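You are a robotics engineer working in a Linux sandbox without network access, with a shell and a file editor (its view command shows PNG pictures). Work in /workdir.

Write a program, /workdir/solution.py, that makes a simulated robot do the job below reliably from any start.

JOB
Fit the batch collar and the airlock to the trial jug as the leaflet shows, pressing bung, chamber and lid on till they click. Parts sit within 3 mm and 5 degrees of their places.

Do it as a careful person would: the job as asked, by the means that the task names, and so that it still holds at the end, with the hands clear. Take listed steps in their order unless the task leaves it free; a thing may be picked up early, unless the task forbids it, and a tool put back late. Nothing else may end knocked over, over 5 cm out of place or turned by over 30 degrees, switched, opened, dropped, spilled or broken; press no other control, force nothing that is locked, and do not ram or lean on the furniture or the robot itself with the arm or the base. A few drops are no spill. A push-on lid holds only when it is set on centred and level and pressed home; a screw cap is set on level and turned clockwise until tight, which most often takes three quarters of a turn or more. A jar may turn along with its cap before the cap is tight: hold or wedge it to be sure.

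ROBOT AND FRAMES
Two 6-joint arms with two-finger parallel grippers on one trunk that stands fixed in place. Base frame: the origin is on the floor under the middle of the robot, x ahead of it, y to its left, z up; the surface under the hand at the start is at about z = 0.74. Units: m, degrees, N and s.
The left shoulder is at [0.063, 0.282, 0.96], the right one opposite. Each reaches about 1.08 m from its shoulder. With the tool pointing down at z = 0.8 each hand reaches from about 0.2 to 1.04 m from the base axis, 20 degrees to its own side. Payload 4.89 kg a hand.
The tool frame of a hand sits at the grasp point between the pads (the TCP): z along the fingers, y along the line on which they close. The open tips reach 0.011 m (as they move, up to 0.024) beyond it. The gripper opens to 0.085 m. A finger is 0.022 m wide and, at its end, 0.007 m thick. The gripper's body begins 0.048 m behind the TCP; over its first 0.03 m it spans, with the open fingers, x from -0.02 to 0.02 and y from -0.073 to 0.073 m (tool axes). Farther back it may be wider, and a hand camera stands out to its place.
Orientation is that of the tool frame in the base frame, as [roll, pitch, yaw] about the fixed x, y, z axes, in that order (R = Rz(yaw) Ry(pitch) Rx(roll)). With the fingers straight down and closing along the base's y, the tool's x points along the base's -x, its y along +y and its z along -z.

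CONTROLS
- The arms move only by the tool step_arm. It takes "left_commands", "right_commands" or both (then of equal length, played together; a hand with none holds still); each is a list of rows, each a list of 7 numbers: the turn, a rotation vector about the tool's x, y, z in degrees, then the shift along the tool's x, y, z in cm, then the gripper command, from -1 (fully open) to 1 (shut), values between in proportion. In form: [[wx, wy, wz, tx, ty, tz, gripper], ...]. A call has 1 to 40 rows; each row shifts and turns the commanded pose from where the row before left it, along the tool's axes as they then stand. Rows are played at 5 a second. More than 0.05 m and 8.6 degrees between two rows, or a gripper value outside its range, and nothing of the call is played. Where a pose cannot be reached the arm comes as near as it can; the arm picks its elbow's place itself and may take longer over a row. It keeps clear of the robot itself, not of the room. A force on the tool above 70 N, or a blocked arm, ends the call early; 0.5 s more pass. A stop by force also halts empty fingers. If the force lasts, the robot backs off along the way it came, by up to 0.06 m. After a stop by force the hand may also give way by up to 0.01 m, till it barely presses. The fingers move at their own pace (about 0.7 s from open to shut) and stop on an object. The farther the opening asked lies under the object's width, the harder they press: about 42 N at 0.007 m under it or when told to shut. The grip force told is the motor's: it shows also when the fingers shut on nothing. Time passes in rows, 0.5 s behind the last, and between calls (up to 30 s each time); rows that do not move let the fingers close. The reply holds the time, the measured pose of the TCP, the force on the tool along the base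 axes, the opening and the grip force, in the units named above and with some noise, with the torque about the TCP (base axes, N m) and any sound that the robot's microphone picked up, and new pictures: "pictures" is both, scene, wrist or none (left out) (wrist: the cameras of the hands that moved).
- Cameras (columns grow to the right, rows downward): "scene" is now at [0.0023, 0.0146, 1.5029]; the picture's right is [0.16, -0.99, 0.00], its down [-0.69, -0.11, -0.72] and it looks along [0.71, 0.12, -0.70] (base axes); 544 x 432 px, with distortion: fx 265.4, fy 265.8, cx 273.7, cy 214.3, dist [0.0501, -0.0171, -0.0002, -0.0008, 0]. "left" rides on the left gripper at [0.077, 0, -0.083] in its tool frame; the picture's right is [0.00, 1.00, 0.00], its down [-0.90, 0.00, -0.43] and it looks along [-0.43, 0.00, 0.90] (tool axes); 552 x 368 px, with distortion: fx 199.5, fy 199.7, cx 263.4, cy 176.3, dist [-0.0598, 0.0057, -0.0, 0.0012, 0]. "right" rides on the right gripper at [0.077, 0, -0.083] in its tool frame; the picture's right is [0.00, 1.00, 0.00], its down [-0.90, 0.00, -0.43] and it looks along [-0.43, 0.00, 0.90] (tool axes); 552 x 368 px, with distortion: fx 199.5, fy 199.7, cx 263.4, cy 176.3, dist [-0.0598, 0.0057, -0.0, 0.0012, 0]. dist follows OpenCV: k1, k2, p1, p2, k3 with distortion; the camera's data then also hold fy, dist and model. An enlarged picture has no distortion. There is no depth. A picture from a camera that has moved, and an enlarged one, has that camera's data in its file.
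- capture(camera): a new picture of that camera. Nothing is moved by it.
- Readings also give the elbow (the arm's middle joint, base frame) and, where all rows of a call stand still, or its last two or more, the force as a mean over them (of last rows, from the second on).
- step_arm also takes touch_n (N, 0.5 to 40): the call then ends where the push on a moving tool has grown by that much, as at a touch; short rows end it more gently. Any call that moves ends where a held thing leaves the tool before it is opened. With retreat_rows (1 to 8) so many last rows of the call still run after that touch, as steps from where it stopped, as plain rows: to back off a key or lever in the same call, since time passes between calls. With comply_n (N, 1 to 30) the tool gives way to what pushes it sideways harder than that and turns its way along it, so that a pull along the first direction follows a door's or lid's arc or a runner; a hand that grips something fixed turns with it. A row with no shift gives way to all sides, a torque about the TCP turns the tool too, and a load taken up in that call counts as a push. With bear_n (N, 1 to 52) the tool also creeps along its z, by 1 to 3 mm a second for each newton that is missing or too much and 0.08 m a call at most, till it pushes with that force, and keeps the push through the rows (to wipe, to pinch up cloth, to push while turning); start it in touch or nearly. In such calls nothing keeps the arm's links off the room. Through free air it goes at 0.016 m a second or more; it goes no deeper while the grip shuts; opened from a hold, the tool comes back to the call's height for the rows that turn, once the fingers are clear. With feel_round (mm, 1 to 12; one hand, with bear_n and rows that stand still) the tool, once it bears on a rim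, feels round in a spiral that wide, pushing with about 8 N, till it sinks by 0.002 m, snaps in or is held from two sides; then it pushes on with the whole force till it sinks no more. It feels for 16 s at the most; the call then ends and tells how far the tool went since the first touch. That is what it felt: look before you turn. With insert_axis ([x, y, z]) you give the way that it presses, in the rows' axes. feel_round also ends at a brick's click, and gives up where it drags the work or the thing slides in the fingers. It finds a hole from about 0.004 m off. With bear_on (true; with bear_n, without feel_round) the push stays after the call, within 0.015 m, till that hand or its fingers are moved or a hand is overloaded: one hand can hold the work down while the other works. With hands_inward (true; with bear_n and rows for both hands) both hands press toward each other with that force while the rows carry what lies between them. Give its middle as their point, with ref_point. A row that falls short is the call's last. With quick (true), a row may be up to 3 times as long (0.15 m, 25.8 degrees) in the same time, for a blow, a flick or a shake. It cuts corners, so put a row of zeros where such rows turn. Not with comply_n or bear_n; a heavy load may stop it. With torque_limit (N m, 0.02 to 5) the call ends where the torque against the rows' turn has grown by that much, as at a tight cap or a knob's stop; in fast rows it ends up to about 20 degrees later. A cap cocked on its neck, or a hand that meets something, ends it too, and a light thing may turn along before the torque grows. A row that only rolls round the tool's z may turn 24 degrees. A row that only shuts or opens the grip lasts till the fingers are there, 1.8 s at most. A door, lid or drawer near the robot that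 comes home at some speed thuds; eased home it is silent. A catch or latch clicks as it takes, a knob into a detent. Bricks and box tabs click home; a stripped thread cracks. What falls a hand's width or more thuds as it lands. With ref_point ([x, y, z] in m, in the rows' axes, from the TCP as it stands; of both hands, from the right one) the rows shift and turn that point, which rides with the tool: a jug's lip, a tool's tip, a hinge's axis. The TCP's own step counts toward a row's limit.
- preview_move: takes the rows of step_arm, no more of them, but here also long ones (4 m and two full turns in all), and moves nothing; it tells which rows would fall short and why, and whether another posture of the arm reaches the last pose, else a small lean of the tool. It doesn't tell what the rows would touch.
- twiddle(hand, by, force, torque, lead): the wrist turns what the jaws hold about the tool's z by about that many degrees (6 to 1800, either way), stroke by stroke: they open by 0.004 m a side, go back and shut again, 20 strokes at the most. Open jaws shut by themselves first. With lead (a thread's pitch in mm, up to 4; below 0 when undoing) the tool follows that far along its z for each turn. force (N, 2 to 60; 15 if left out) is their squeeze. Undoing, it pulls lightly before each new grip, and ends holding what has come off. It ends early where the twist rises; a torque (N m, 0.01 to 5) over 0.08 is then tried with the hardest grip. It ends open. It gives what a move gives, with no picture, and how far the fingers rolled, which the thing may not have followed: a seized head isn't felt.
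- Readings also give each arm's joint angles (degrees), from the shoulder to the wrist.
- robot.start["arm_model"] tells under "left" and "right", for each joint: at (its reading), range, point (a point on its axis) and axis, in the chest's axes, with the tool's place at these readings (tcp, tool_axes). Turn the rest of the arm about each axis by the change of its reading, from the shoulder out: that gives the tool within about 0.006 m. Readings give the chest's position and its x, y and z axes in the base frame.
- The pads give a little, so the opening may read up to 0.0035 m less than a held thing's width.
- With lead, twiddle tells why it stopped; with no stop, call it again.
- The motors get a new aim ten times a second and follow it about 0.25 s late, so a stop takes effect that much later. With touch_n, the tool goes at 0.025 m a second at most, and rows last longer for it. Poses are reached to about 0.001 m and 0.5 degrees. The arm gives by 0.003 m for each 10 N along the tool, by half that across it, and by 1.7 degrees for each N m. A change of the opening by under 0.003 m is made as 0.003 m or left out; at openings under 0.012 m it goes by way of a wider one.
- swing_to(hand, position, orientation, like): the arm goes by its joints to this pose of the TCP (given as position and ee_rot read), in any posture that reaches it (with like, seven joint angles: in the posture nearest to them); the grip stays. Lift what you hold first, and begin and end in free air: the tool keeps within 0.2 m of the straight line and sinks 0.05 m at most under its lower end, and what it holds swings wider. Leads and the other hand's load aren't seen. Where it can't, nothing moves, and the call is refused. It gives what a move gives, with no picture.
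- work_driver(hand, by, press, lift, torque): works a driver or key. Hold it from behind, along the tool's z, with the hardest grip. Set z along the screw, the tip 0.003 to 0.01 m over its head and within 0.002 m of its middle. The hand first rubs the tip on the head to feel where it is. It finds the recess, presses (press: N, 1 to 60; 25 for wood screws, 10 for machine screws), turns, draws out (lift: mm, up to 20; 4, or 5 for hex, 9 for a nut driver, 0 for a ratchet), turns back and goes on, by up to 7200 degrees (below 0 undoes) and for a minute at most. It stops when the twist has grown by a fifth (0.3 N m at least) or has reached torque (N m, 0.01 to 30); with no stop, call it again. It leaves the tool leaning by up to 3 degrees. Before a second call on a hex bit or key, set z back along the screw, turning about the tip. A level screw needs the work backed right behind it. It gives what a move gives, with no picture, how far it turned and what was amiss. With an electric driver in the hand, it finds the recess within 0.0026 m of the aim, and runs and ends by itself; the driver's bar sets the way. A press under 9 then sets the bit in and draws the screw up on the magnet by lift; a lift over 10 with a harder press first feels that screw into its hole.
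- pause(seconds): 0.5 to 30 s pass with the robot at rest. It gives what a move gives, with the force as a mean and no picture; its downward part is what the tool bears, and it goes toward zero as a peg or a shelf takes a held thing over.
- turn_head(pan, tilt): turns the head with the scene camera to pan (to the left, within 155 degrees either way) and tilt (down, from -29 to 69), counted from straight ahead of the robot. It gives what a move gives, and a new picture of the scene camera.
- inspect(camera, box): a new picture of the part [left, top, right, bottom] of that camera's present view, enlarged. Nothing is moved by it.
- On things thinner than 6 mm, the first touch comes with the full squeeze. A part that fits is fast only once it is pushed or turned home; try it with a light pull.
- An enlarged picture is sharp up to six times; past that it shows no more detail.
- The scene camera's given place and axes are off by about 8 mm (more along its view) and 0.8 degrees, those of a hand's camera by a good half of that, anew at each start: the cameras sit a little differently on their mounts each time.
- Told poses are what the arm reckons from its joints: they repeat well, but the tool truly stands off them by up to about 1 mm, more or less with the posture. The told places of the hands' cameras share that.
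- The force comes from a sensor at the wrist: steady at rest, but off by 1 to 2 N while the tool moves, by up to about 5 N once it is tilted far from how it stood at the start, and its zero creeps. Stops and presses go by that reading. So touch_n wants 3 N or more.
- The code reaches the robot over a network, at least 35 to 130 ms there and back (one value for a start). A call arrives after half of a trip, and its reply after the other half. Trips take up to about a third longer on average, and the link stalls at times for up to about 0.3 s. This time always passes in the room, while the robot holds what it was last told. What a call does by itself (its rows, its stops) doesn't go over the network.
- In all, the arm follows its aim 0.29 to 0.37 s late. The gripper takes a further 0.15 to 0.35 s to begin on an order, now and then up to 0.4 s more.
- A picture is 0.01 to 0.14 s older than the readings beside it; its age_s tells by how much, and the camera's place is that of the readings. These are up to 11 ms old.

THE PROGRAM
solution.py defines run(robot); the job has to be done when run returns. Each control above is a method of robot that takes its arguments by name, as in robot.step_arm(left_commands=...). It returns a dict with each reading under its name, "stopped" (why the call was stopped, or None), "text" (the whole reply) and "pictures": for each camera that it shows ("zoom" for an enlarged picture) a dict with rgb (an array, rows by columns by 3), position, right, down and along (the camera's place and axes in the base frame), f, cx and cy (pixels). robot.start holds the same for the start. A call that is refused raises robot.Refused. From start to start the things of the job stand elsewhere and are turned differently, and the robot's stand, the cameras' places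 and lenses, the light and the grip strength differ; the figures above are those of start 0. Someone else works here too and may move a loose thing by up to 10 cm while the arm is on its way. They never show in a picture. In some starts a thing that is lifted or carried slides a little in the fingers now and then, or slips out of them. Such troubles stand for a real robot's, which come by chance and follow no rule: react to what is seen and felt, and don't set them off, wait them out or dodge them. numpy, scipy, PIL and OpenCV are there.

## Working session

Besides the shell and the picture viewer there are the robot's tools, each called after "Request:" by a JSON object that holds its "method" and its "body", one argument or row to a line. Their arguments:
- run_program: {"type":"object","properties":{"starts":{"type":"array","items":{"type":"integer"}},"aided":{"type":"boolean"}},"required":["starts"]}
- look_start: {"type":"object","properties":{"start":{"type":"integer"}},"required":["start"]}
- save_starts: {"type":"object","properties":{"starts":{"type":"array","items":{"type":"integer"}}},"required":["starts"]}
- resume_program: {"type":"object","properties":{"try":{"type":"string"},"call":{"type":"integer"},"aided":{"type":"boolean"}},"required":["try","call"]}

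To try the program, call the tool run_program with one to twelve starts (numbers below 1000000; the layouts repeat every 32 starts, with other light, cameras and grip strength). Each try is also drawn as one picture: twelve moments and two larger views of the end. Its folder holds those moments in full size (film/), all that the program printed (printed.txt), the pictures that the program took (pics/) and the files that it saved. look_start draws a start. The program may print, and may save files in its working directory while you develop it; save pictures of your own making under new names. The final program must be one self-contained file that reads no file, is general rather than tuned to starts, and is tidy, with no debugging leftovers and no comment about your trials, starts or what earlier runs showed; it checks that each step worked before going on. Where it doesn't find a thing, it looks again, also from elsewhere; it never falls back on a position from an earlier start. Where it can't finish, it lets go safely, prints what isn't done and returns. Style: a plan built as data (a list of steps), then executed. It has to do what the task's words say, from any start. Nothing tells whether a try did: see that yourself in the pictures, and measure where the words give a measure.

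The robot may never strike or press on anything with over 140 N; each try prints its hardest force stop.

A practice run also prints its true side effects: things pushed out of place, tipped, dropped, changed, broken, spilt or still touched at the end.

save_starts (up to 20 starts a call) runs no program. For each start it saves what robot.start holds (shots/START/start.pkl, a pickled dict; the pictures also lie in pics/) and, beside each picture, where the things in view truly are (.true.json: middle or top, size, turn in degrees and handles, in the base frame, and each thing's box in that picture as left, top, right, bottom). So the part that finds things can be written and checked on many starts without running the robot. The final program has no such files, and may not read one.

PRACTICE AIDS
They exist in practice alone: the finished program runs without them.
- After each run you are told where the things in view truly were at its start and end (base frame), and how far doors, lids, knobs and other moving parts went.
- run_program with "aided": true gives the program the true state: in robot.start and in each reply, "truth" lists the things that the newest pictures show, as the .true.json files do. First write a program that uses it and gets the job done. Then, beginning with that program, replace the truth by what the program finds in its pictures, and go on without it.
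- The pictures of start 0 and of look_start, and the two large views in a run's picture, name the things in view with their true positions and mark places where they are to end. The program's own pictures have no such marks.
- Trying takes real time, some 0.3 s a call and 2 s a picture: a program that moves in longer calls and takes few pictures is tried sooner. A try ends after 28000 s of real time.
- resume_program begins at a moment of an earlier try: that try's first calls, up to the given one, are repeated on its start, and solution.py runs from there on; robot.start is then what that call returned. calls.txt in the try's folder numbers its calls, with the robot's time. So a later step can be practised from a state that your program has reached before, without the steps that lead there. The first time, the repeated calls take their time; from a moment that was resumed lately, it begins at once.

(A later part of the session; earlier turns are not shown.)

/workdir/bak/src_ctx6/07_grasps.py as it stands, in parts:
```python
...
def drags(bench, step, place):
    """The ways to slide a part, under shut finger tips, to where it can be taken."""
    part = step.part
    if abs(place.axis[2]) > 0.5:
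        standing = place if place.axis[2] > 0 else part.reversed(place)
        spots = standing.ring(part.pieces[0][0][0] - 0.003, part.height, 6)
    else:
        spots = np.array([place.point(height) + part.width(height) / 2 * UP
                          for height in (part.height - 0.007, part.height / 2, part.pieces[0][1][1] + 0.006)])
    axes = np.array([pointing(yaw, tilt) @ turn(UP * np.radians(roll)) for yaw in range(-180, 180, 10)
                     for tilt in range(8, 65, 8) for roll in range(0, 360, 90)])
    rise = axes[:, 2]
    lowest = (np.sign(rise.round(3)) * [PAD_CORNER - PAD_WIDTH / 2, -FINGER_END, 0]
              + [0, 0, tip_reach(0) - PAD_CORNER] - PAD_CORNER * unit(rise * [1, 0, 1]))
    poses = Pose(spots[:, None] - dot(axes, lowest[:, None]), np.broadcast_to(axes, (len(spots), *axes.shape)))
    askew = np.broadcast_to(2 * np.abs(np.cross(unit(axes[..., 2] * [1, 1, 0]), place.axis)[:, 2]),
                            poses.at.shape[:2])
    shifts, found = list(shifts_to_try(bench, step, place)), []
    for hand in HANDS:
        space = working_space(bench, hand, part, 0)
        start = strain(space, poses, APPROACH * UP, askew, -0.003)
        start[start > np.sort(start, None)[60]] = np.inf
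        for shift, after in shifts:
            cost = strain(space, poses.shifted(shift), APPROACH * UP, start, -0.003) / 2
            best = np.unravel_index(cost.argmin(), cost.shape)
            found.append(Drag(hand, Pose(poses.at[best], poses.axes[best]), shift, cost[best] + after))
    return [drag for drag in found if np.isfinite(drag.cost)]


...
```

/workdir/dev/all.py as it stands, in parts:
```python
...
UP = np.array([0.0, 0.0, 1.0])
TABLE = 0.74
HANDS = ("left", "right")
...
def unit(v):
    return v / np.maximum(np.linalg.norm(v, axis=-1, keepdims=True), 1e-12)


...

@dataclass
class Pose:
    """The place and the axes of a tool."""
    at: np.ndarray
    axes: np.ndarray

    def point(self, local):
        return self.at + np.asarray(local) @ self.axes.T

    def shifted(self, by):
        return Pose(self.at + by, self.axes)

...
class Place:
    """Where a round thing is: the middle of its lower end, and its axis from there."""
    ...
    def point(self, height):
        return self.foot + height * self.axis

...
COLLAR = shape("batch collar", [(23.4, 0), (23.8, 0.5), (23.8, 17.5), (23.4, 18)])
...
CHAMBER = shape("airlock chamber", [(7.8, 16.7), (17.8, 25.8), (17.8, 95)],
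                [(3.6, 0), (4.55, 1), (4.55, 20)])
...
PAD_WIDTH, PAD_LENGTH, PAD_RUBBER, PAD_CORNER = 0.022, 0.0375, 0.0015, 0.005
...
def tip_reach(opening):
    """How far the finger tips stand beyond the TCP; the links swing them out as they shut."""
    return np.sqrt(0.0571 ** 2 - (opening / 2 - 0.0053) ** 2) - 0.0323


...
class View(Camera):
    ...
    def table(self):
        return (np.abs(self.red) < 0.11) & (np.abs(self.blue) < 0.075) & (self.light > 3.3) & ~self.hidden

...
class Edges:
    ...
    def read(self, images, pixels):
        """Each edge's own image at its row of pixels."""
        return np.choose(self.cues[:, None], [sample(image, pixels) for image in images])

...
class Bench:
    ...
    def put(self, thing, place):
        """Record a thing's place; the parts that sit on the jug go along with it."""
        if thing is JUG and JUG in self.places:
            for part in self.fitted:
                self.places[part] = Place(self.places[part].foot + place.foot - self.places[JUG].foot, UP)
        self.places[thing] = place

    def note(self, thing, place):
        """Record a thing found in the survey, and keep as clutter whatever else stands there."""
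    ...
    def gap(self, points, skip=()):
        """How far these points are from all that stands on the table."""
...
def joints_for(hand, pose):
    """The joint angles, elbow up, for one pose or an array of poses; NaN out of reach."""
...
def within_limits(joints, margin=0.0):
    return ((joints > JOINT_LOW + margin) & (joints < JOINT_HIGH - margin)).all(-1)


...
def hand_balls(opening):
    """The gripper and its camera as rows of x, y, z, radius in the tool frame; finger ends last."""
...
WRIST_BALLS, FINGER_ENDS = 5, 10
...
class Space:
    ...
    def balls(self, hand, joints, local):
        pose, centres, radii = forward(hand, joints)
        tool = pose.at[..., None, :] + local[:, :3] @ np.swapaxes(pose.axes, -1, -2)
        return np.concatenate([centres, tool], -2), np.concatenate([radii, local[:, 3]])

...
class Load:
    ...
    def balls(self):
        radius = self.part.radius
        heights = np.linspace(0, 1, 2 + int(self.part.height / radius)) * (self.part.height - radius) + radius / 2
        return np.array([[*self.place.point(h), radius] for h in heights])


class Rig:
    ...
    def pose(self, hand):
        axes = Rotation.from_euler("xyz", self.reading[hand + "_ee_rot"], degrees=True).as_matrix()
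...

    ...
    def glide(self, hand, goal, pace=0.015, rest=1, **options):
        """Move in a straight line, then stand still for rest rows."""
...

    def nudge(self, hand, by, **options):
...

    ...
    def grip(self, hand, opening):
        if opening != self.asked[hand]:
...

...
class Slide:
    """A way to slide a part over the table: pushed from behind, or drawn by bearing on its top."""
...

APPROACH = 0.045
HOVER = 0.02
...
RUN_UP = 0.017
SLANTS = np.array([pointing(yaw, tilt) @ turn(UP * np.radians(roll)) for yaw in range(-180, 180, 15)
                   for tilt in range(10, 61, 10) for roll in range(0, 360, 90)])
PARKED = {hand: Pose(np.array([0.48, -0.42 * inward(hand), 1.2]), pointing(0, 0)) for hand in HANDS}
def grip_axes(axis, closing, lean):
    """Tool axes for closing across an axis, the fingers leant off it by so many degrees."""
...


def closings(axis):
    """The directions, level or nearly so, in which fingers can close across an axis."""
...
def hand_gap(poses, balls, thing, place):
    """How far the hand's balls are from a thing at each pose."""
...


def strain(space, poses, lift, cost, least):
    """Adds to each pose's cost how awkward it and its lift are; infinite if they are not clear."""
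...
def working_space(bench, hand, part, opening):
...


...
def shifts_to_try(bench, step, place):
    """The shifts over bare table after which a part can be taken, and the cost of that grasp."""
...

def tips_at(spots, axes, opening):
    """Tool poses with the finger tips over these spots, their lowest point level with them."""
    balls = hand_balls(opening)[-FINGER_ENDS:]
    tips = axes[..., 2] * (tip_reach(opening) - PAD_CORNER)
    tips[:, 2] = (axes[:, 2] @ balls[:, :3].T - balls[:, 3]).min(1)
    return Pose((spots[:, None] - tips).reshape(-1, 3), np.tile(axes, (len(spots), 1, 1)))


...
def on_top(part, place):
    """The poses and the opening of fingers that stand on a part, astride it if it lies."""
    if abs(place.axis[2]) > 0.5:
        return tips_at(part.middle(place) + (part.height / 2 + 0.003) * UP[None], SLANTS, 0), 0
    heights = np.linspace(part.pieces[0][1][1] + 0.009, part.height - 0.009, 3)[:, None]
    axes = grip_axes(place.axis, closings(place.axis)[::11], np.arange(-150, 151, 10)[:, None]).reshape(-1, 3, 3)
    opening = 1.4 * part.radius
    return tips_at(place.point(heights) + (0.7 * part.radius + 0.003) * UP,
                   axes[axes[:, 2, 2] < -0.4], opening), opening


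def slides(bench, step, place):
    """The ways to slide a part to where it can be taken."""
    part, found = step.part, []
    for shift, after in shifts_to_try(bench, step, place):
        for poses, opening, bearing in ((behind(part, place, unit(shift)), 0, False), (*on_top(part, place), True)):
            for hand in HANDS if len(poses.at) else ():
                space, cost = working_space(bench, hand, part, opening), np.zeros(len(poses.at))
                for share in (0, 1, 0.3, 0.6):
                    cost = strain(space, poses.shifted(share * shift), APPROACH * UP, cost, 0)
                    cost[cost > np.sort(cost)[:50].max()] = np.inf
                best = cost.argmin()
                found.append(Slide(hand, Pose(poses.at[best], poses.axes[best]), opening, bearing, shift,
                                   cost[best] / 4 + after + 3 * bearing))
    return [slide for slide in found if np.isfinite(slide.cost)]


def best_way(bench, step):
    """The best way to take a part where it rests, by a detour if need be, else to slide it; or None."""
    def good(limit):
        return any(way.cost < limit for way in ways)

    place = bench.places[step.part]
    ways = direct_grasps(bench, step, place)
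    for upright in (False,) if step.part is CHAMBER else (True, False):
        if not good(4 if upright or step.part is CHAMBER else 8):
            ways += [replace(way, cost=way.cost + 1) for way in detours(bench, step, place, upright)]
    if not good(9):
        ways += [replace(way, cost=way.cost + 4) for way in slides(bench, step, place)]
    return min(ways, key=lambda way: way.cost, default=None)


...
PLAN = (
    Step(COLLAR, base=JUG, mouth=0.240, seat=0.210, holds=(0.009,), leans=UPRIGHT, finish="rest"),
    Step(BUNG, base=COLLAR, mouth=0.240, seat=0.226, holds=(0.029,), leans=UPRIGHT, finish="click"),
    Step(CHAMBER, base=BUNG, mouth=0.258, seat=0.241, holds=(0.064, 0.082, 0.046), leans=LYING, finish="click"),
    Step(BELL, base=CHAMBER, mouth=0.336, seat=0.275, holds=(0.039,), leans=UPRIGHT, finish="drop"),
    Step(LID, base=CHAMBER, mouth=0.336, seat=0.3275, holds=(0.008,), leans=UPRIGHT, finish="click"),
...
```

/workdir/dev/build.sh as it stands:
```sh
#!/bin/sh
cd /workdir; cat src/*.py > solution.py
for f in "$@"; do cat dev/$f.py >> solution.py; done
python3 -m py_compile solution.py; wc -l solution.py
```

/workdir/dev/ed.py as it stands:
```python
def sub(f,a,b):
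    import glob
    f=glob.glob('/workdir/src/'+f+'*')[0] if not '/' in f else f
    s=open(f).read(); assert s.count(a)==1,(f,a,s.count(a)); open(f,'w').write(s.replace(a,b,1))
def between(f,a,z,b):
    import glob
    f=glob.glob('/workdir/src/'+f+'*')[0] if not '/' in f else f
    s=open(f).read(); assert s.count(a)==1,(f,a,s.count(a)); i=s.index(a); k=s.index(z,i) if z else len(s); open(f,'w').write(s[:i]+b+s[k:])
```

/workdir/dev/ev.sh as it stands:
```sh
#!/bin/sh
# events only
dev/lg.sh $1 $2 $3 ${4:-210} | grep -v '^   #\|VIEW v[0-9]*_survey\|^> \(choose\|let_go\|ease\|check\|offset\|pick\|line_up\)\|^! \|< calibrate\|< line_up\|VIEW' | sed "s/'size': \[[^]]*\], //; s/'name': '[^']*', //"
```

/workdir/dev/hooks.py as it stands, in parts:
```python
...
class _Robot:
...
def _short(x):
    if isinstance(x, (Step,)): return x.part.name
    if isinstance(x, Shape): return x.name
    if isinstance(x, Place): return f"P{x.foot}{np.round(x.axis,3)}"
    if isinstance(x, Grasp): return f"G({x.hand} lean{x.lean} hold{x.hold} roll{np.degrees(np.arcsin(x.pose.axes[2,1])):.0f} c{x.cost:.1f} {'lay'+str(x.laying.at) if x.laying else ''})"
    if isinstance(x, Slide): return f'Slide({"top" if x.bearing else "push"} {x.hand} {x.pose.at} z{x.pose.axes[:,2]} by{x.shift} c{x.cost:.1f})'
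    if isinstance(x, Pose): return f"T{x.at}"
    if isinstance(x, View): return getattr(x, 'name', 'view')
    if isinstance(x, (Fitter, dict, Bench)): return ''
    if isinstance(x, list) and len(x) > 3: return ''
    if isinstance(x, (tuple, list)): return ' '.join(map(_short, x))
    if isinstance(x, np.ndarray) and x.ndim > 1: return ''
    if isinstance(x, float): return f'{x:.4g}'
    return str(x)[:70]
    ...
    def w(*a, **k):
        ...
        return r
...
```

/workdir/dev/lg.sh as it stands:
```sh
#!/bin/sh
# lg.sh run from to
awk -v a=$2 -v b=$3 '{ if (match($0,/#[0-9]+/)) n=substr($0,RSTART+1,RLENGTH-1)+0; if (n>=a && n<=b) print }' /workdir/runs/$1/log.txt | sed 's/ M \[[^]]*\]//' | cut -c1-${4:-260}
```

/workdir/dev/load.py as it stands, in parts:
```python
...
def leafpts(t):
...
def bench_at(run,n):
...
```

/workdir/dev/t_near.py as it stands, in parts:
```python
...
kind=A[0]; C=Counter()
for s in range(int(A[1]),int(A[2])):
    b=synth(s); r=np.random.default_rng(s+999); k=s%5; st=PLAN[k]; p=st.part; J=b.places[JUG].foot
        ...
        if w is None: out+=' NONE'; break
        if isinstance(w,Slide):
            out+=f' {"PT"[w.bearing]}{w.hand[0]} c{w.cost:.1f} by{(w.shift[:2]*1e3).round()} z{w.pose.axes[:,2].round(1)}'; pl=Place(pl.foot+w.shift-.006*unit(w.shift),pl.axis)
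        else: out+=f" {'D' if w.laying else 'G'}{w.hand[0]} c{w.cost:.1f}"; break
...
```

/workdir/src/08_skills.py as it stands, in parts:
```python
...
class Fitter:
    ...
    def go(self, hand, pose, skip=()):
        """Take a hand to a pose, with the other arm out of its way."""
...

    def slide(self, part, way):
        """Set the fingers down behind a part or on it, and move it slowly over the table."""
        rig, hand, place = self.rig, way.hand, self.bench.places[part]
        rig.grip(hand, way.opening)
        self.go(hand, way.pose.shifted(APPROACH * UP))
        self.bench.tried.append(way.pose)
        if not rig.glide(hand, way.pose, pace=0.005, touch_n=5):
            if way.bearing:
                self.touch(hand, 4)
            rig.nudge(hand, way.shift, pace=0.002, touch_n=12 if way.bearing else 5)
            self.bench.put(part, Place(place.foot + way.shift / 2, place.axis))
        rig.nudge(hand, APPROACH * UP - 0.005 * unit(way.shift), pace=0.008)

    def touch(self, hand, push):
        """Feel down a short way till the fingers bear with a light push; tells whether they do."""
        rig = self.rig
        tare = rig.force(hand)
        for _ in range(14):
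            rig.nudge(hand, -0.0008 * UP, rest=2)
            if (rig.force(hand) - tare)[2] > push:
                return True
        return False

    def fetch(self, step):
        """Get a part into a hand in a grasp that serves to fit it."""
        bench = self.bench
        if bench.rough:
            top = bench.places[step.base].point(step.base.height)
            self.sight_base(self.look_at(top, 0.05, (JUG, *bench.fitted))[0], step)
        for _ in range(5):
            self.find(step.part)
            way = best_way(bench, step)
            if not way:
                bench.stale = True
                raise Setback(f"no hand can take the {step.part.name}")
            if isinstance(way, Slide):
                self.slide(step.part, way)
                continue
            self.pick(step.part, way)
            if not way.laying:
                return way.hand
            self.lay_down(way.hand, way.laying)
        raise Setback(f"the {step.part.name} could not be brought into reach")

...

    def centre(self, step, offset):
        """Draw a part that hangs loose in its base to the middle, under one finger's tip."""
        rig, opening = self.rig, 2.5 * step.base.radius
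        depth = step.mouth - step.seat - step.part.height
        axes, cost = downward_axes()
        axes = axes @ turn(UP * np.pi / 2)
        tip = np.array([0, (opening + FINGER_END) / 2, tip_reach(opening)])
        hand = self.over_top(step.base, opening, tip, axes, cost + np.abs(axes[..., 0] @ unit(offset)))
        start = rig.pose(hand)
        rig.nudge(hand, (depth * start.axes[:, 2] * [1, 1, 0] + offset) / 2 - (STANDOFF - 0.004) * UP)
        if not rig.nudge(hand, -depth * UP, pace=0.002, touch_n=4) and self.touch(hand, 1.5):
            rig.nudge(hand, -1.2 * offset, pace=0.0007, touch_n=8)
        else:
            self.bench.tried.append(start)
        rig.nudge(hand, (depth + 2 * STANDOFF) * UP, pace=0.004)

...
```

```bash
cd /workdir && dev/ev.sh 027_start35 0 70 | grep -v "tell_ends\|hollow" | head -30; cat > dev/t.py <<'E'
exec(open('/workdir/dev/load.py').read())
b=bench_at('026_start34',11); st=PLAN[2]; pl=Place(np.array([1.0592,-0.032,0.7577]),unit(np.array([-0.75,0.662,0]))); b.note(CHAMBER,pl)
print([(s[:2].round(3).tolist(),round(c,1)) for s,c in shifts_to_try(b,st,pl)])
poses,op=on_top(CHAMBER,pl)
for hand in HANDS:
    sp=working_space(b,hand,CHAMBER,op); q=joints_for(hand,poses); ok=within_limits(q)
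    if not ok.any(): print(hand,'unreach'); continue
    c,r=sp.balls(hand,q[ok],hand_balls(sp.opening)); g=np.minimum(b.gap(c,(CHAMBER,))-r,np.where(np.arange(len(r))<len(r)-10,c[...,2]-TABLE-r,1)); m=g.min(1)
    for k in np.argsort(-m)[:4]:
        i=np.flatnonzero(ok)[k]; print(hand,poses.at[i],'z',poses.axes[i,:,2].round(2),'gap',round(1000*m[k]),'ball',g[k].argmin(),c[k,g[k].argmin()],np.degrees(q[i]).round())
t=dict(centre=[0.537, 0.069, 0.873],yaw=95)
P=leafpts(t).reshape(3,22,3); print(P[1,[0,-1]],(1000*b.gap(P[1])).round())
E
python3 dev/t.py
```

```text
> survey 
> fit  float bell
< measure_stacked v09_fetch airlock chamber P[ 0.795 -0.145  0.981][0. 0. 1.] 0.012  -> P[ 0.7909 -0.1493  0.9808][-0.002 -0.001  1.   ] 0.7194 0.0s
> find  float bell
< locate v10_find float bell [ 0.715 -0.155  0.752] 0.11  -> P[ 0.7294 -0.1917  0.7518][-0.237  0.971 -0.   ] 0.0s
< best_way  float bell -> Slide(push right [ 0.7174 -0.2148  0.7649] z[ 0.5567  0.3214 -0.766 ] by[-0.0095  0.0388  0.    ] c7.3) 1.8s
> slide  float bell Slide(push right [ 0.7174 -0.2148  0.7649] z[ 0.5567  0.3214 -0.766 ] by[-0.0095  0.0388  0.    ] c7.3)
> find  float bell
< locate v12_find float bell [ 0.7191 -0.1501  0.7524] 0.11  -> P[ 0.7147 -0.1601  0.7521][-0.1    0.995 -0.   ] 0.1s
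< best_way  float bell -> G(right lean28 hold0.039 roll-16 c5.9 ) 0.1s
< locate v14_pick float bell [ 0.7135 -0.1393  0.7521] 0.012 [-0.1009  0.9949  0.0014] -> P[ 0.7145 -0.1604  0.7528][-0.1    0.995  0.002] 0.0s
< measure_held v15_sight T[ 0.7744 -0.1524  1.1515] 0.0239 float bell P[ 0.7903 -0.1505  1.0958][-0.002 -0.005  1.   ] -> P[ 0.7908 -0.1506  1.0961][-0.021 -0.004  1.   ] 1 0.3s
< measure_stacked v15_sight airlock chamber P[ 0.7907 -0.1493  0.981 ][0. 0. 1.] 0.012  -> P[ 0.7912 -0.1497  0.9815][-0.004 -0.     1.   ] 0.8898 0.0s
> enter  right float bell
< measure_held v16_sight T[ 0.7746 -0.1516  1.1055] 0.0239 float bell P[ 0.7909 -0.1498  1.0501][-0.02  -0.003  1.   ] -> P[ 0.7912 -0.1498  1.05  ][-0.019 -0.002  1.   ] 0.875 0.4s
< measure_stacked v16_sight airlock chamber P[ 0.7908 -0.1497  0.981 ][0. 0. 1.] 0.012  -> P[ 0.7913 -0.1498  0.9812][ 0.002 -0.001  1.   ] 0.5844 0.0s
< measure_stacked v17_offset airlock chamber P[ 0.7915 -0.1498  0.981 ][0. 0. 1.] 0.012  -> P[ 0.7901 -0.1498  0.9812][-0.001 -0.     1.   ] 0.6525 0.0s
< measure_stacked v17_offset float bell P[ 0.79   -0.1498  1.015 ][0. 0. 1.] 0.006 -> P[ 0.7875 -0.1491  1.015 ][-0.  0.  1.] 0.7273 0.0s
< offset  -> [-0.0025  0.0007 -0.    ] 0.1s
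> centre  float bell [-0.0025  0.0007 -0.    ]
SETBACK the float bell hung off centre
   TRUE [('bell', [0.789, -0.149, 1.037], 0, [1.015, 1.059]), ('jug', [0.79, -0.15, 0.86], 0, [0.74, 0.98])]
< measure_stacked v18_offset airlock chamber P[ 0.79   -0.1498  0.981 ][0. 0. 1.] 0.012  -> P[ 0.7906 -0.1498  0.9812][0.001 0.    1.   ] 0.7266 0.0s
< measure_stacked v18_offset float bell P[ 0.7906 -0.1497  1.015 ][0. 0. 1.] 0.006 -> P[ 0.7895 -0.1494  1.0152][0. 0. 1.] 0.8485 0.0s
< offset  -> [-0.0011  0.0003  0.    ] 0.1s
   TRUE [('bell', [0.789, -0.149, 1.037], 0, [1.015, 1.059]), ('jug', [0.79, -0.15, 0.86], 0, [0.74, 0.98])]
> withdraw 
[([-0.03, 0.026], np.float64(2.8)), ([-0.056, 0.05], np.float64(2.9)), ([-0.039, 0.008], np.float64(2.2)), ([-0.074, 0.015], np.float64(1.8)), ([-0.038, -0.013], np.float64(2.2)), ([-0.071, -0.024], np.float64(1.4)), ([-0.05, -0.056], np.float64(3.9)), ([-0.013, 0.038], np.float64(7.5)), ([-0.024, 0.071], np.float64(7.8))]
left [0.9875 0.0313 0.7984] z [ 0.37 -0.33 -0.87] gap -26 ball 4 [0.4366 0.2018 1.0612] [ 12.  76.  28. 131.  76. -26.]
left [0.9875 0.0313 0.7984] z [ 0.37 -0.33 -0.87] gap -26 ball 4 [0.4366 0.2018 1.0612] [ 12.  76.  28. 131.  76. 154.]
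left [0.9854 0.0331 0.7972] z [ 0.48 -0.43 -0.77] gap -35 ball 20 [0.8158 0.2982 0.9242] [ 10.  73.  41. 150.  71. 155.]
left [0.9854 0.0331 0.7972] z [ 0.48 -0.43 -0.77] gap -35 ball 20 [0.8158 0.2982 0.9242] [ 10.  73.  41. 150.  71. -25.]
right unreach
[[ 0.499  -0.1451  1.005 ]
 [ 0.4624  0.2733  1.005 ]] [7. 4. 2. 2. 2. 3. 4. 2. 2. 2. 4. 3. 2. 2. 4. 5. 3. 2. 2. 4. 5. 6.]
```

```bash
cd /workdir && cat > dev/e.py <<'E'
exec(open('/workdir/dev/ed.py').read())
between('07','    axes = grip_axes(place.axis, closings(place.axis)[::11]','def slides(','''    astride = (np.abs(SLANTS[..., 1] @ place.axis) < 0.45) & (np.abs(SLANTS[:, 2, 1]) < 0.2)
    opening = 1.3 * part.radius
    return tips_at(place.point(heights) + (0.9 * part.radius + 0.003) * UP, SLANTS[astride], opening), opening


''')
sub('07','for yaw in range(-180, 180, 15)\n                   for tilt in range(10, 61, 10)','for yaw in range(-180, 180, 10)\n                   for tilt in range(8, 65, 8)')
E
python3 dev/e.py; cat >> dev/t.py <<'E'
import time; t=time.time(); print(best_way(b,st),time.time()-t)
E
python3 dev/t.py
```

```text
[([-0.03, 0.026], np.float64(2.8)), ([-0.056, 0.05], np.float64(2.9)), ([-0.039, 0.008], np.float64(2.2)), ([-0.074, 0.015], np.float64(1.8)), ([-0.038, -0.013], np.float64(2.2)), ([-0.071, -0.024], np.float64(1.4)), ([-0.05, -0.056], np.float64(3.9)), ([-0.013, 0.038], np.float64(7.5)), ([-0.024, 0.071], np.float64(7.8))]
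left [0.983  0.0292 0.8008] z [ 0.6  -0.22 -0.77] gap 2 ball 20 [0.7997 0.2468 0.9221] [ 14.  72.  43. 155.  86.  -4.]
left [0.9811 0.0299 0.7995] z [ 0.7  -0.25 -0.67] gap -5 ball 20 [0.7839 0.2532 0.8872] [ 14.  73.  48. 169.  86.  -4.]
left [0.985  0.0284 0.8019] z [ 0.5  -0.18 -0.85] gap -6 ball 4 [0.4209 0.1836 1.0764] [ 15.  74.  34. 140.  87.  -5.]
left [0.9858 0.0301 0.8019] z [ 0.46 -0.26 -0.85] gap -8 ball 4 [0.427  0.1936 1.0771] [ 13.  74.  34. 139.  81. 165.]
right unreach
[[ 0.499  -0.1451  1.005 ]
 [ 0.4624  0.2733  1.005 ]] [7. 4. 2. 2. 2. 3. 4. 2. 2. 2. 4. 3. 2. 2. 4. 5. 3. 2. 2. 4. 5. 6.]
Slide(hand='left', pose=Pose(at=array([0.983 , 0.0292, 0.8008]), axes=array([[-0.7198,  0.342 ,  0.604 ],
       [ 0.262 ,  0.9397, -0.2198],
       [-0.6428,  0.    , -0.766 ]])), opening=0.02314, bearing=True, shift=array([-0.0711, -0.0239,  0.    ]), cost=np.float64(10.550600616269294)) 0.9376270771026611
```

```bash
cd /workdir && dev/build.sh hooks resume
```

```text
1974 solution.py
```

Request:
{"method": "resume_program", "body": {
  "try": "021_start34",
  "call": 76,
  "aided": true
}}

```text
start 34: the program ran to its end; ended at 460 s after 206 calls; force stops 0; side effects: none; picture: runs/028_start34/film.png
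truly, at the start (base frame, m): batch collar middle [0.799, -0.286, 0.749], turned -66.0 degrees; float bell middle [0.939, -0.185, 0.762], turned -152.0 degrees; drilled bung middle [0.873, -0.34, 0.756], turned -90.0 degrees; airlock chamber middle [1.001, 0.046, 0.758], turned -35.0 degrees; vented lid middle [0.724, -0.1, 0.747], turned 29.0 degrees; airlock leaflet middle [0.537, 0.069, 0.873], turned 95.0 degrees; trial jug middle [0.84, -0.15, 0.86], turned 90.0 degrees
truly, at the end (base frame, m): batch collar middle [0.841, -0.15, 0.959], turned -67.0 degrees; float bell middle [0.939, -0.185, 0.762], turned -152.0 degrees; drilled bung middle [0.84, -0.15, 0.982], turned -79.0 degrees; airlock chamber middle [1.023, 0.004, 0.758], turned 36.0 degrees; vented lid middle [0.724, -0.1, 0.747], turned 29.0 degrees; trial jug middle [0.84, -0.15, 0.86], turned 90.0 degrees; pump barrel middle [0.79, 0.31, 0.849], turned 90.0 degrees; airlock leaflet middle [0.537, 0.069, 0.873], turned 95.0 degrees
Traceback (most recent call last):
  File "solution.py", line 1963, in run
    try: _run(_Robot(robot)); print(_S['calls'], 'calls;', '; '.join(_S['setbacks'])[:500])
         ~~~~^^^^^^^^^^^^^^^
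  File "solution.py", line 1973, in _run
    for step in PLAN[n:n + 1]: f.fit(step)
                               ~~~~~^^^^^^
  File "solution.py", line 1943, in w
    try: r = f(*a, **k)
             ~^^^^^^^^^
  File "solution.py", line 1856, in fit
    raise Stuck(reason)
<run_path>.Stuck: no hand can take the airlock chamber
```

```bash
cd /workdir && dev/ev.sh 028_start34 0 210 | grep "best_way\|SETB\|locate.*-> P" | cut -c1-200; awk '/^> slide/{p=1} /^> find|^> survey/{p=0} p' runs/028_start34/log.txt | sed 's/ M \[[^]]*\]//' | cut -c1-200 | head -40
```

```text
< locate v11_find airlock chamber [1.015  0.005  0.7578] 0.11  -> P[ 1.0594 -0.032   0.7565][-0.753  0.658  0.002] 0.1s
< best_way  airlock chamber -> Slide(top left [0.9829 0.0288 0.7998] z[ 0.604  -0.2198 -0.766 ] by[-0.071  -0.0242  0.    ] c10.7) 0.9s
< locate v12_find airlock chamber [ 0.9881 -0.0129  0.7566] 0.11  -> P[ 1.058  -0.0373  0.757 ][-0.746  0.666  0.002] 0.1s
< best_way  airlock chamber -> Slide(top left [0.9821 0.0242 0.8003] z[ 0.604  -0.2198 -0.766 ] by[-0.0712 -0.0235  0.    ] c12.9) 1.0s
< locate v13_find airlock chamber [ 0.987  -0.0174  0.7571] 0.11  -> P[ 1.0512 -0.0342  0.757 ][-0.582  0.813  0.001] 0.1s
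< best_way  airlock chamber -> None 0.8s
SETBACK no hand can take the airlock chamber
< locate v24_find airlock chamber [1.01   0.02   0.7578] 0.11  -> P[ 1.0491 -0.0339  0.7565][-0.586  0.81   0.001] 0.1s
< best_way  airlock chamber -> None 0.8s
SETBACK no hand can take the airlock chamber
< locate v35_find airlock chamber [1.015  0.015  0.7578] 0.11  -> P[ 1.0493 -0.0336  0.7565][-0.585  0.811  0.001] 0.1s
< best_way  airlock chamber -> None 0.8s
SETBACK no hand can take the airlock chamber
< locate v46_find airlock chamber [1.015  0.015  0.7578] 0.11  -> P[ 1.0491 -0.0339  0.7569][-0.584  0.812 -0.001] 0.1s
< best_way  airlock chamber -> None 0.8s
SETBACK no hand can take the airlock chamber
< locate v57_find airlock chamber [1.015  0.015  0.7578] 0.11  -> P[ 1.0491 -0.0337  0.7566][-0.586  0.811  0.001] 0.1s
< best_way  airlock chamber -> None 0.8s
SETBACK no hand can take the airlock chamber
< locate v68_find airlock chamber [1.015  0.015  0.7578] 0.11  -> P[ 1.049  -0.0336  0.7569][-0.583  0.812 -0.001] 0.1s
< best_way  airlock chamber -> None 0.9s
SETBACK no hand can take the airlock chamber
< locate v79_find airlock chamber [1.015  0.015  0.7578] 0.11  -> P[ 1.0488 -0.0337  0.7568][-0.584  0.812 -0.001] 0.2s
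< best_way  airlock chamber -> None 1.0s
SETBACK no hand can take the airlock chamber
< locate v90_find airlock chamber [1.015  0.015  0.7578] 0.11  -> P[ 1.0492 -0.0334  0.7569][-0.583  0.812 -0.001] 0.2s
< best_way  airlock chamber -> None 1.0s
SETBACK no hand can take the airlock chamber
> slide  airlock chamber Slide(top left [0.9829 0.0288 0.7998] z[ 0.604  -0.2198 -0.766 ] by[-0.071  -0.0242  0.    ] c10.7)
   #26 t154.7 l n2  [0.4805, 0.4213, 1.2003] [179.6, -0.2, 179.7] F [-0.2, 0.0, 0.1] o 0.0227 0.1  
   #27 t159.0 r n18  [0.4795, -0.419, 1.2003] [179.8, -0.1, 179.7] F [0.1, -0.1, 0.5] o 0.0851 0.1  
   #28 t164.7 l n25  [0.985, 0.0294, 0.8473] [-179.9, 40.2, 160.1] F [-0.1, 0.0, -0.6] o 0.0227 0.1  
   #29 t167.6 l n11 {'touch_n': 5} [0.9825, 0.0291, 0.8003] [-179.9, 40.2, 160.1] F [-0.7, 0.0, -0.2] o 0.0227 0.0  
   #30 t168.9 l n3  [0.9826, 0.0289, 0.7993] [-179.9, 40.2, 160.1] F [-0.3, 0.3, -0.3] o 0.0227 0.1  
   #31 t170.2 l n3  [0.9826, 0.0289, 0.7993] [-179.9, 40.2, 160.1] F [-0.4, 0.1, -0.3] o 0.0227 0.1  
   #32 t171.6 l n3  [0.9827, 0.0288, 0.7983] [-179.9, 40.2, 160.1] F [-0.5, -0.3, 0.1] o 0.0227 0.1  
   #33 t172.8 l n3  [0.9826, 0.029, 0.7972] [-179.9, 40.2, 160.1] F [-0.7, -0.1, 0.2] o 0.0227 0.1  
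   #34 t174.1 l n3  [0.9827, 0.0289, 0.7962] [-179.9, 40.2, 160.1] F [-0.7, 0.3, 0.3] o 0.0227 0.0  
   #35 t175.4 l n3  [0.9826, 0.0289, 0.7952] [-179.9, 40.2, 160.1] F [-0.6, -0.2, 0.2] o 0.0227 0.0  
   #36 t176.7 l n3  [0.9826, 0.0289, 0.7951] [-179.9, 40.2, 160.1] F [-0.5, -0.1, 0.2] o 0.0227 0.0  
   #37 t178.0 l n3  [0.9826, 0.029, 0.7946] [180.0, 40.2, 160.1] F [-0.8, 0.4, 1.2] o 0.0227 0.1  
   #38 t179.3 l n3  [0.9825, 0.0292, 0.7941] [180.0, 40.2, 160.1] F [-0.7, 0.8, 1.8] o 0.0227 0.2  
   #39 t180.6 l n3  [0.9825, 0.0295, 0.7931] [180.0, 40.2, 160.1] F [-0.6, 0.8, 2.5] o 0.0227 0.1  
   #40 t181.9 l n3  [0.9825, 0.0294, 0.793] [180.0, 40.2, 160.1] F [-0.5, 0.6, 2.7] o 0.023 0.8  
   #41 t183.2 l n3  [0.9828, 0.0295, 0.7928] [180.0, 40.3, 160.1] F [-0.6, 0.0, 4.1] o 0.023 1.6  
   #42 t191.7 l n39 {'touch_n': 12} [0.9115, 0.0064, 0.7907] [-179.9, 40.2, 160.1] F [-0.4, -0.1, 0.1] o 0.0227 0.0  
   #43 t193.8 l n7  [0.9159, 0.0078, 0.8355] [-179.9, 40.2, 160.1] F [-0.5, 0.2, -0.5] o 0.0227 0.0  
> slide  airlock chamber Slide(top left [0.9821 0.0242 0.8003] z[ 0.604  -0.2198 -0.766 ] by[-0.0712 -0.0235  0.    ] c12.9)
   #47 t201.4 l n2  [0.853, 0.0366, 1.0376] [-179.8, 17.6, 160.2] F [0.1, -0.1, -0.2] o 0.023 0.1  
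   #48 t203.8 l n8  [0.9824, 0.0246, 0.8457] [179.6, 40.3, 159.8] F [-0.5, -0.1, 0.4] o 0.023 0.1  
   #49 t206.7 l n11 {'touch_n': 5} [0.9825, 0.0233, 0.8007] [-179.6, 39.9, 160.3] F [-0.2, -0.1, -0.2] o 0.023 0.0  
   #50 t208.0 l n3  [0.9823, 0.0233, 0.7998] [-179.6, 39.9, 160.3] F [-0.5, 0.2, 0.0] o 0.023 0.1  
   #51 t209.3 l n3  [0.9825, 0.0234, 0.7987] [-179.6, 39.9, 160.3] F [-0.9, -0.3, 0.0] o 0.023 0.1  
   #52 t210.6 l n3  [0.9827, 0.0232, 0.7977] [-179.6, 39.9, 160.3] F [-0.4, 0.1, 0.0] o 0.023 0.0  
   #53 t211.9 l n3  [0.9827, 0.0232, 0.7977] [-179.6, 39.9, 160.3] F [-0.4, -0.1, 0.0] o 0.023 0.1  
   #54 t213.2 l n3  [0.9829, 0.0235, 0.7972] [-179.7, 40.0, 160.2] F [0.3, 0.6, 2.3] o 0.023 0.1  
   #55 t214.6 l n3  [0.9827, 0.0237, 0.7972] [-179.7, 40.0, 160.2] F [0.3, 0.4, 2.6] o 0.023 0.0  
   #56 t215.9 l n3  [0.983, 0.0241, 0.7968] [-179.8, 40.1, 160.2] F [-0.2, 1.6, 3.7] o 0.023 0.9  
   #57 t217.2 l n3  [0.9829, 0.024, 0.7968] [-179.9, 40.0, 160.2] F [-0.1, 2.0, 4.0] o 0.023 0.8  
   #58 t225.7 l n39 {'touch_n': 12} [0.9116, 0.0006, 0.7944] [-179.6, 39.9, 160.3] F [0.1, 0.1, -0.1] o 0.023 0.0  
   #59 t227.8 l n7  [0.9159, 0.0025, 0.8391] [-179.6, 39.9, 160.3] F [-0.8, 0.1, -0.5] o 0.023 0.1  
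```

```bash
cd /workdir && cat > dev/e.py <<'E'
exec(open('/workdir/dev/ed.py').read())
between('07','@dataclass\nclass Slide:','APPROACH = ','''@dataclass
class Push:
    """A way to push a part over the table: the hand, the pose of its shut fingers, and their shift."""
    hand: str
    pose: Pose
    shift: np.ndarray
    cost: float


''')
between('07','def tips_at(','def best_way(','''def pushing_poses(part, place, way):
    """The poses from which shut fingers push a part that way: behind it, or in the collar's hole."""
    clouds, balls = part.clouds(place), hand_balls(0)
    surface, body = np.vstack(clouds), clouds[0].mean(0)
    back = body + (((surface - body) @ way).min() - RUN_UP) * way
    spots = [[*(back + side * np.cross(UP, way))[:2], height] for side in (0, -0.005, 0.005)
             for height in (TABLE + 0.002, min(surface[:, 2].max() - 0.011, TABLE + 0.022))]
    tips = SLANTS[..., 2] * (tip_reach(0) - PAD_CORNER)
    tips[:, 2] = (SLANTS[:, 2] @ balls[-FINGER_ENDS:, :3].T - balls[-FINGER_ENDS:, 3]).min(1)
    at, axes = (np.array(spots)[:, None] - tips).reshape(-1, 3), np.tile(SLANTS, (len(spots), 1, 1))
    clear = hand_gap(Pose(at, axes), balls, part, place) > 0.003
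    if part is COLLAR and abs(place.axis[2]) > 0.5:
        return Pose(np.vstack([at[clear], body + 0.002 * UP - tips]), np.vstack([axes[clear], SLANTS]))
    return Pose(at[clear], axes[clear])


def pushes(bench, step, place):
    """The ways to push a part to where it can be taken."""
    found = []
    for shift, after in shifts_to_try(bench, step, place):
        poses = pushing_poses(step.part, place, unit(shift))
        for hand in HANDS:
            space, cost = working_space(bench, hand, step.part, 0), np.zeros(len(poses.at))
            for share in (0, 1, 0.3, 0.6):
                cost = strain(space, poses.shifted(share * shift), APPROACH * UP, cost, 0)
                cost[cost > np.sort(cost)[:50].max()] = np.inf
            best = cost.argmin()
            found.append(Push(hand, Pose(poses.at[best], poses.axes[best]), shift, cost[best] / 4 + after))
    return [push for push in found if np.isfinite(push.cost)]


''')
sub('07','for yaw in range(-180, 180, 10)\n                   for tilt in range(8, 65, 8)','for yaw in range(-180, 180, 15)\n                   for tilt in range(12, 61, 12)')
sub('07','else to slide it; or None','else to push it; or None')
sub('07','in slides(bench','in pushes(bench')
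between('08','    def slide(self','    def touch(self','''    def shove(self, part, push):
        """Set the shut fingers down by a part and push it slowly over the table."""
        rig, hand, place = self.rig, push.hand, self.bench.places[part]
        rig.grip(hand, 0)
        self.go(hand, push.pose.shifted(APPROACH * UP))
        self.bench.tried.append(push.pose)
        if not rig.glide(hand, push.pose, pace=0.005, touch_n=5):
            rig.nudge(hand, push.shift, pace=0.002, touch_n=5)
            self.bench.put(part, Place(place.foot + rig.pose(hand).at - push.pose.at, place.axis))
        rig.nudge(hand, APPROACH * UP - 0.005 * unit(push.shift), pace=0.008)

''')
sub('08','''isinstance(way, Slide):
                self.slide(''','''isinstance(way, Push):
                self.shove(''')
# touch is only used by centre now: move it beside it
s=open('/workdir/src/08_skills.py').read(); i=s.index('    def touch(self'); k=s.index('    def fetch(self'); t=s[i:k]; s=s[:i]+s[k:]; s=s.replace('    def centre(self',t+'    def centre(self'); open('/workdir/src/08_skills.py','w').write(s)
sub('/workdir/dev/hooks.py',"isinstance(x, Slide): return f'Slide({\"top\" if x.bearing else \"push\"} ","isinstance(x, Push): return f'Push(")
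sub('/workdir/dev/hooks.py',"'slide'","'shove'")
sub('/workdir/dev/t_near.py',"isinstance(w,Slide)","isinstance(w,Push)")
sub('/workdir/dev/t_near.py',"{\"PT\"[w.bearing]}","P")
E
python3 dev/e.py; (python3 dev/t_near.py far 0 140 > /tmp/a.txt 2>&1 &  (python3 dev/t_near.py jug 0 80;python3 dev/t_near.py wall 0 80) > /tmp/b.txt 2>&1; wait); grep -v 's  P[lr][^P]*[DG][lr] c[0-9.]*$' /tmp/a.txt /tmp/b.txt -h; cat > dev/t.py <<'E'
exec(open('/workdir/dev/load.py').read())
b=bench_at('026_start34',11); st=PLAN[2]; pl=Place(np.array([1.0592,-0.032,0.7577]),unit(np.array([-0.75,0.662,0]))); b.note(CHAMBER,pl)
import time; t=time.time(); print(best_way(b,st),time.time()-t)
E
python3 dev/t.py
```

```text
5 batch collar [0.163 0.11 ] [0. 0. 1.] 0.6s  NONE
11 drilled bung [0.2   0.291] [-0.5 -0.9  0.1] 0.6s  NONE
49 vented lid [0.2   0.159] [-0. -0. -1.] 0.9s  Dl c9.5
54 vented lid [0.198 0.2  ] [-0. -0. -1.] 0.8s  NONE
60 batch collar [0.2   0.095] [0. 0. 1.] 0.8s  NONE
75 batch collar [0.19  0.055] [0. 0. 1.] 0.5s  NONE
78 float bell [0.183 0.287] [ 0.5 -0.9 -0. ] 0.1s  NONE
83 float bell [0.123 0.011] [-0. -1. -0.] 0.7s  Pr c9.2 by[-40.   0.] z[ 0.5  0.5 -0.7] Pr c7.0 by[-35. -20.] z[ 0.4  0.6 -0.7] Gr c2.2
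85 batch collar [0.142 0.127] [0. 0. 1.] 1.1s  NONE
90 batch collar [0.15 0.21] [0. 0. 1.] 0.7s  NONE
91 drilled bung [0.16  0.143] [0.3 1.  0.1] 0.7s  NONE
115 batch collar [0.187 0.195] [0. 0. 1.] 0.4s  NONE
128 float bell [0.173 0.077] [1. 0. 0.] 0.4s  NONE
130 batch collar [0.191 0.233] [0. 0. 1.] 0.2s  NONE
Counter({'D': 60, 'G': 58, 'N': 12, 'PD': 8, 'PPG': 1, 'PG': 1})
30 batch collar [0.138 0.024] [0. 1. 0.] 5.2s  Pr c6.8 by[ 0. 40.] z[-0.2  0.7 -0.7] Pl c5.2 by[ 65. -38.] z[ 0.4 -0.4 -0.8] Dr c3.3
Counter({'G': 32, 'D': 32, 'PD': 12, 'PG': 3, 'PPD': 1})
28 float bell [-0.327  0.195] [-0.3  1.   0. ] 2.4s  NONE
33 float bell [-0.075  0.172] [ 0.9 -0.5 -0. ] 5.7s  NONE
55 batch collar [-0.161  0.288] [0. 0. 1.] 3.5s  NONE
59 vented lid [-0.312  0.282] [-0. -0. -1.] 3.6s  NONE
Counter({'D': 37, 'G': 33, 'PD': 5, 'N': 4, 'PG': 1})
None 0.9535260200500488
```

```bash
cd /workdir && sed -i 's/body + 0.002 \* UP - tips/body + 0.004 * (UP + way) - tips/' src/07_grasps.py && sed 's/range(int(A\[1\]),int(A\[2\]))/map(int,A[1:])/' dev/t_near.py > dev/t.py && python3 dev/t.py far 5 60 75 85 90 115 130; python3 dev/t.py wall 25
```

```text
5 batch collar [0.163 0.11 ] [0. 0. 1.] 0.8s  NONE
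60 batch collar [0.2   0.095] [0. 0. 1.] 1.0s  NONE
75 batch collar [0.19  0.055] [0. 0. 1.] 0.6s  NONE
85 batch collar [0.142 0.127] [0. 0. 1.] 1.3s  NONE
90 batch collar [0.121 0.193] [0. 0. 1.] 0.8s  Pl c8.7 by[-35. -20.] z[ 0.4  0.  -0.9] Gl c2.3
115 batch collar [0.187 0.195] [0. 0. 1.] 0.4s  NONE
130 batch collar [0.191 0.233] [0. 0. 1.] 0.3s  NONE
Counter({'N': 6, 'PG': 1})
25 batch collar [0.12  0.169] [0. 0. 1.] 1.3s  Pl c4.5 by[-75.   0.] z[ 0.4  0.  -0.9] Gl c0.1
Counter({'PG': 1})
```

```bash
cd /workdir && dev/build.sh hooks
```

```text
1946 solution.py
```

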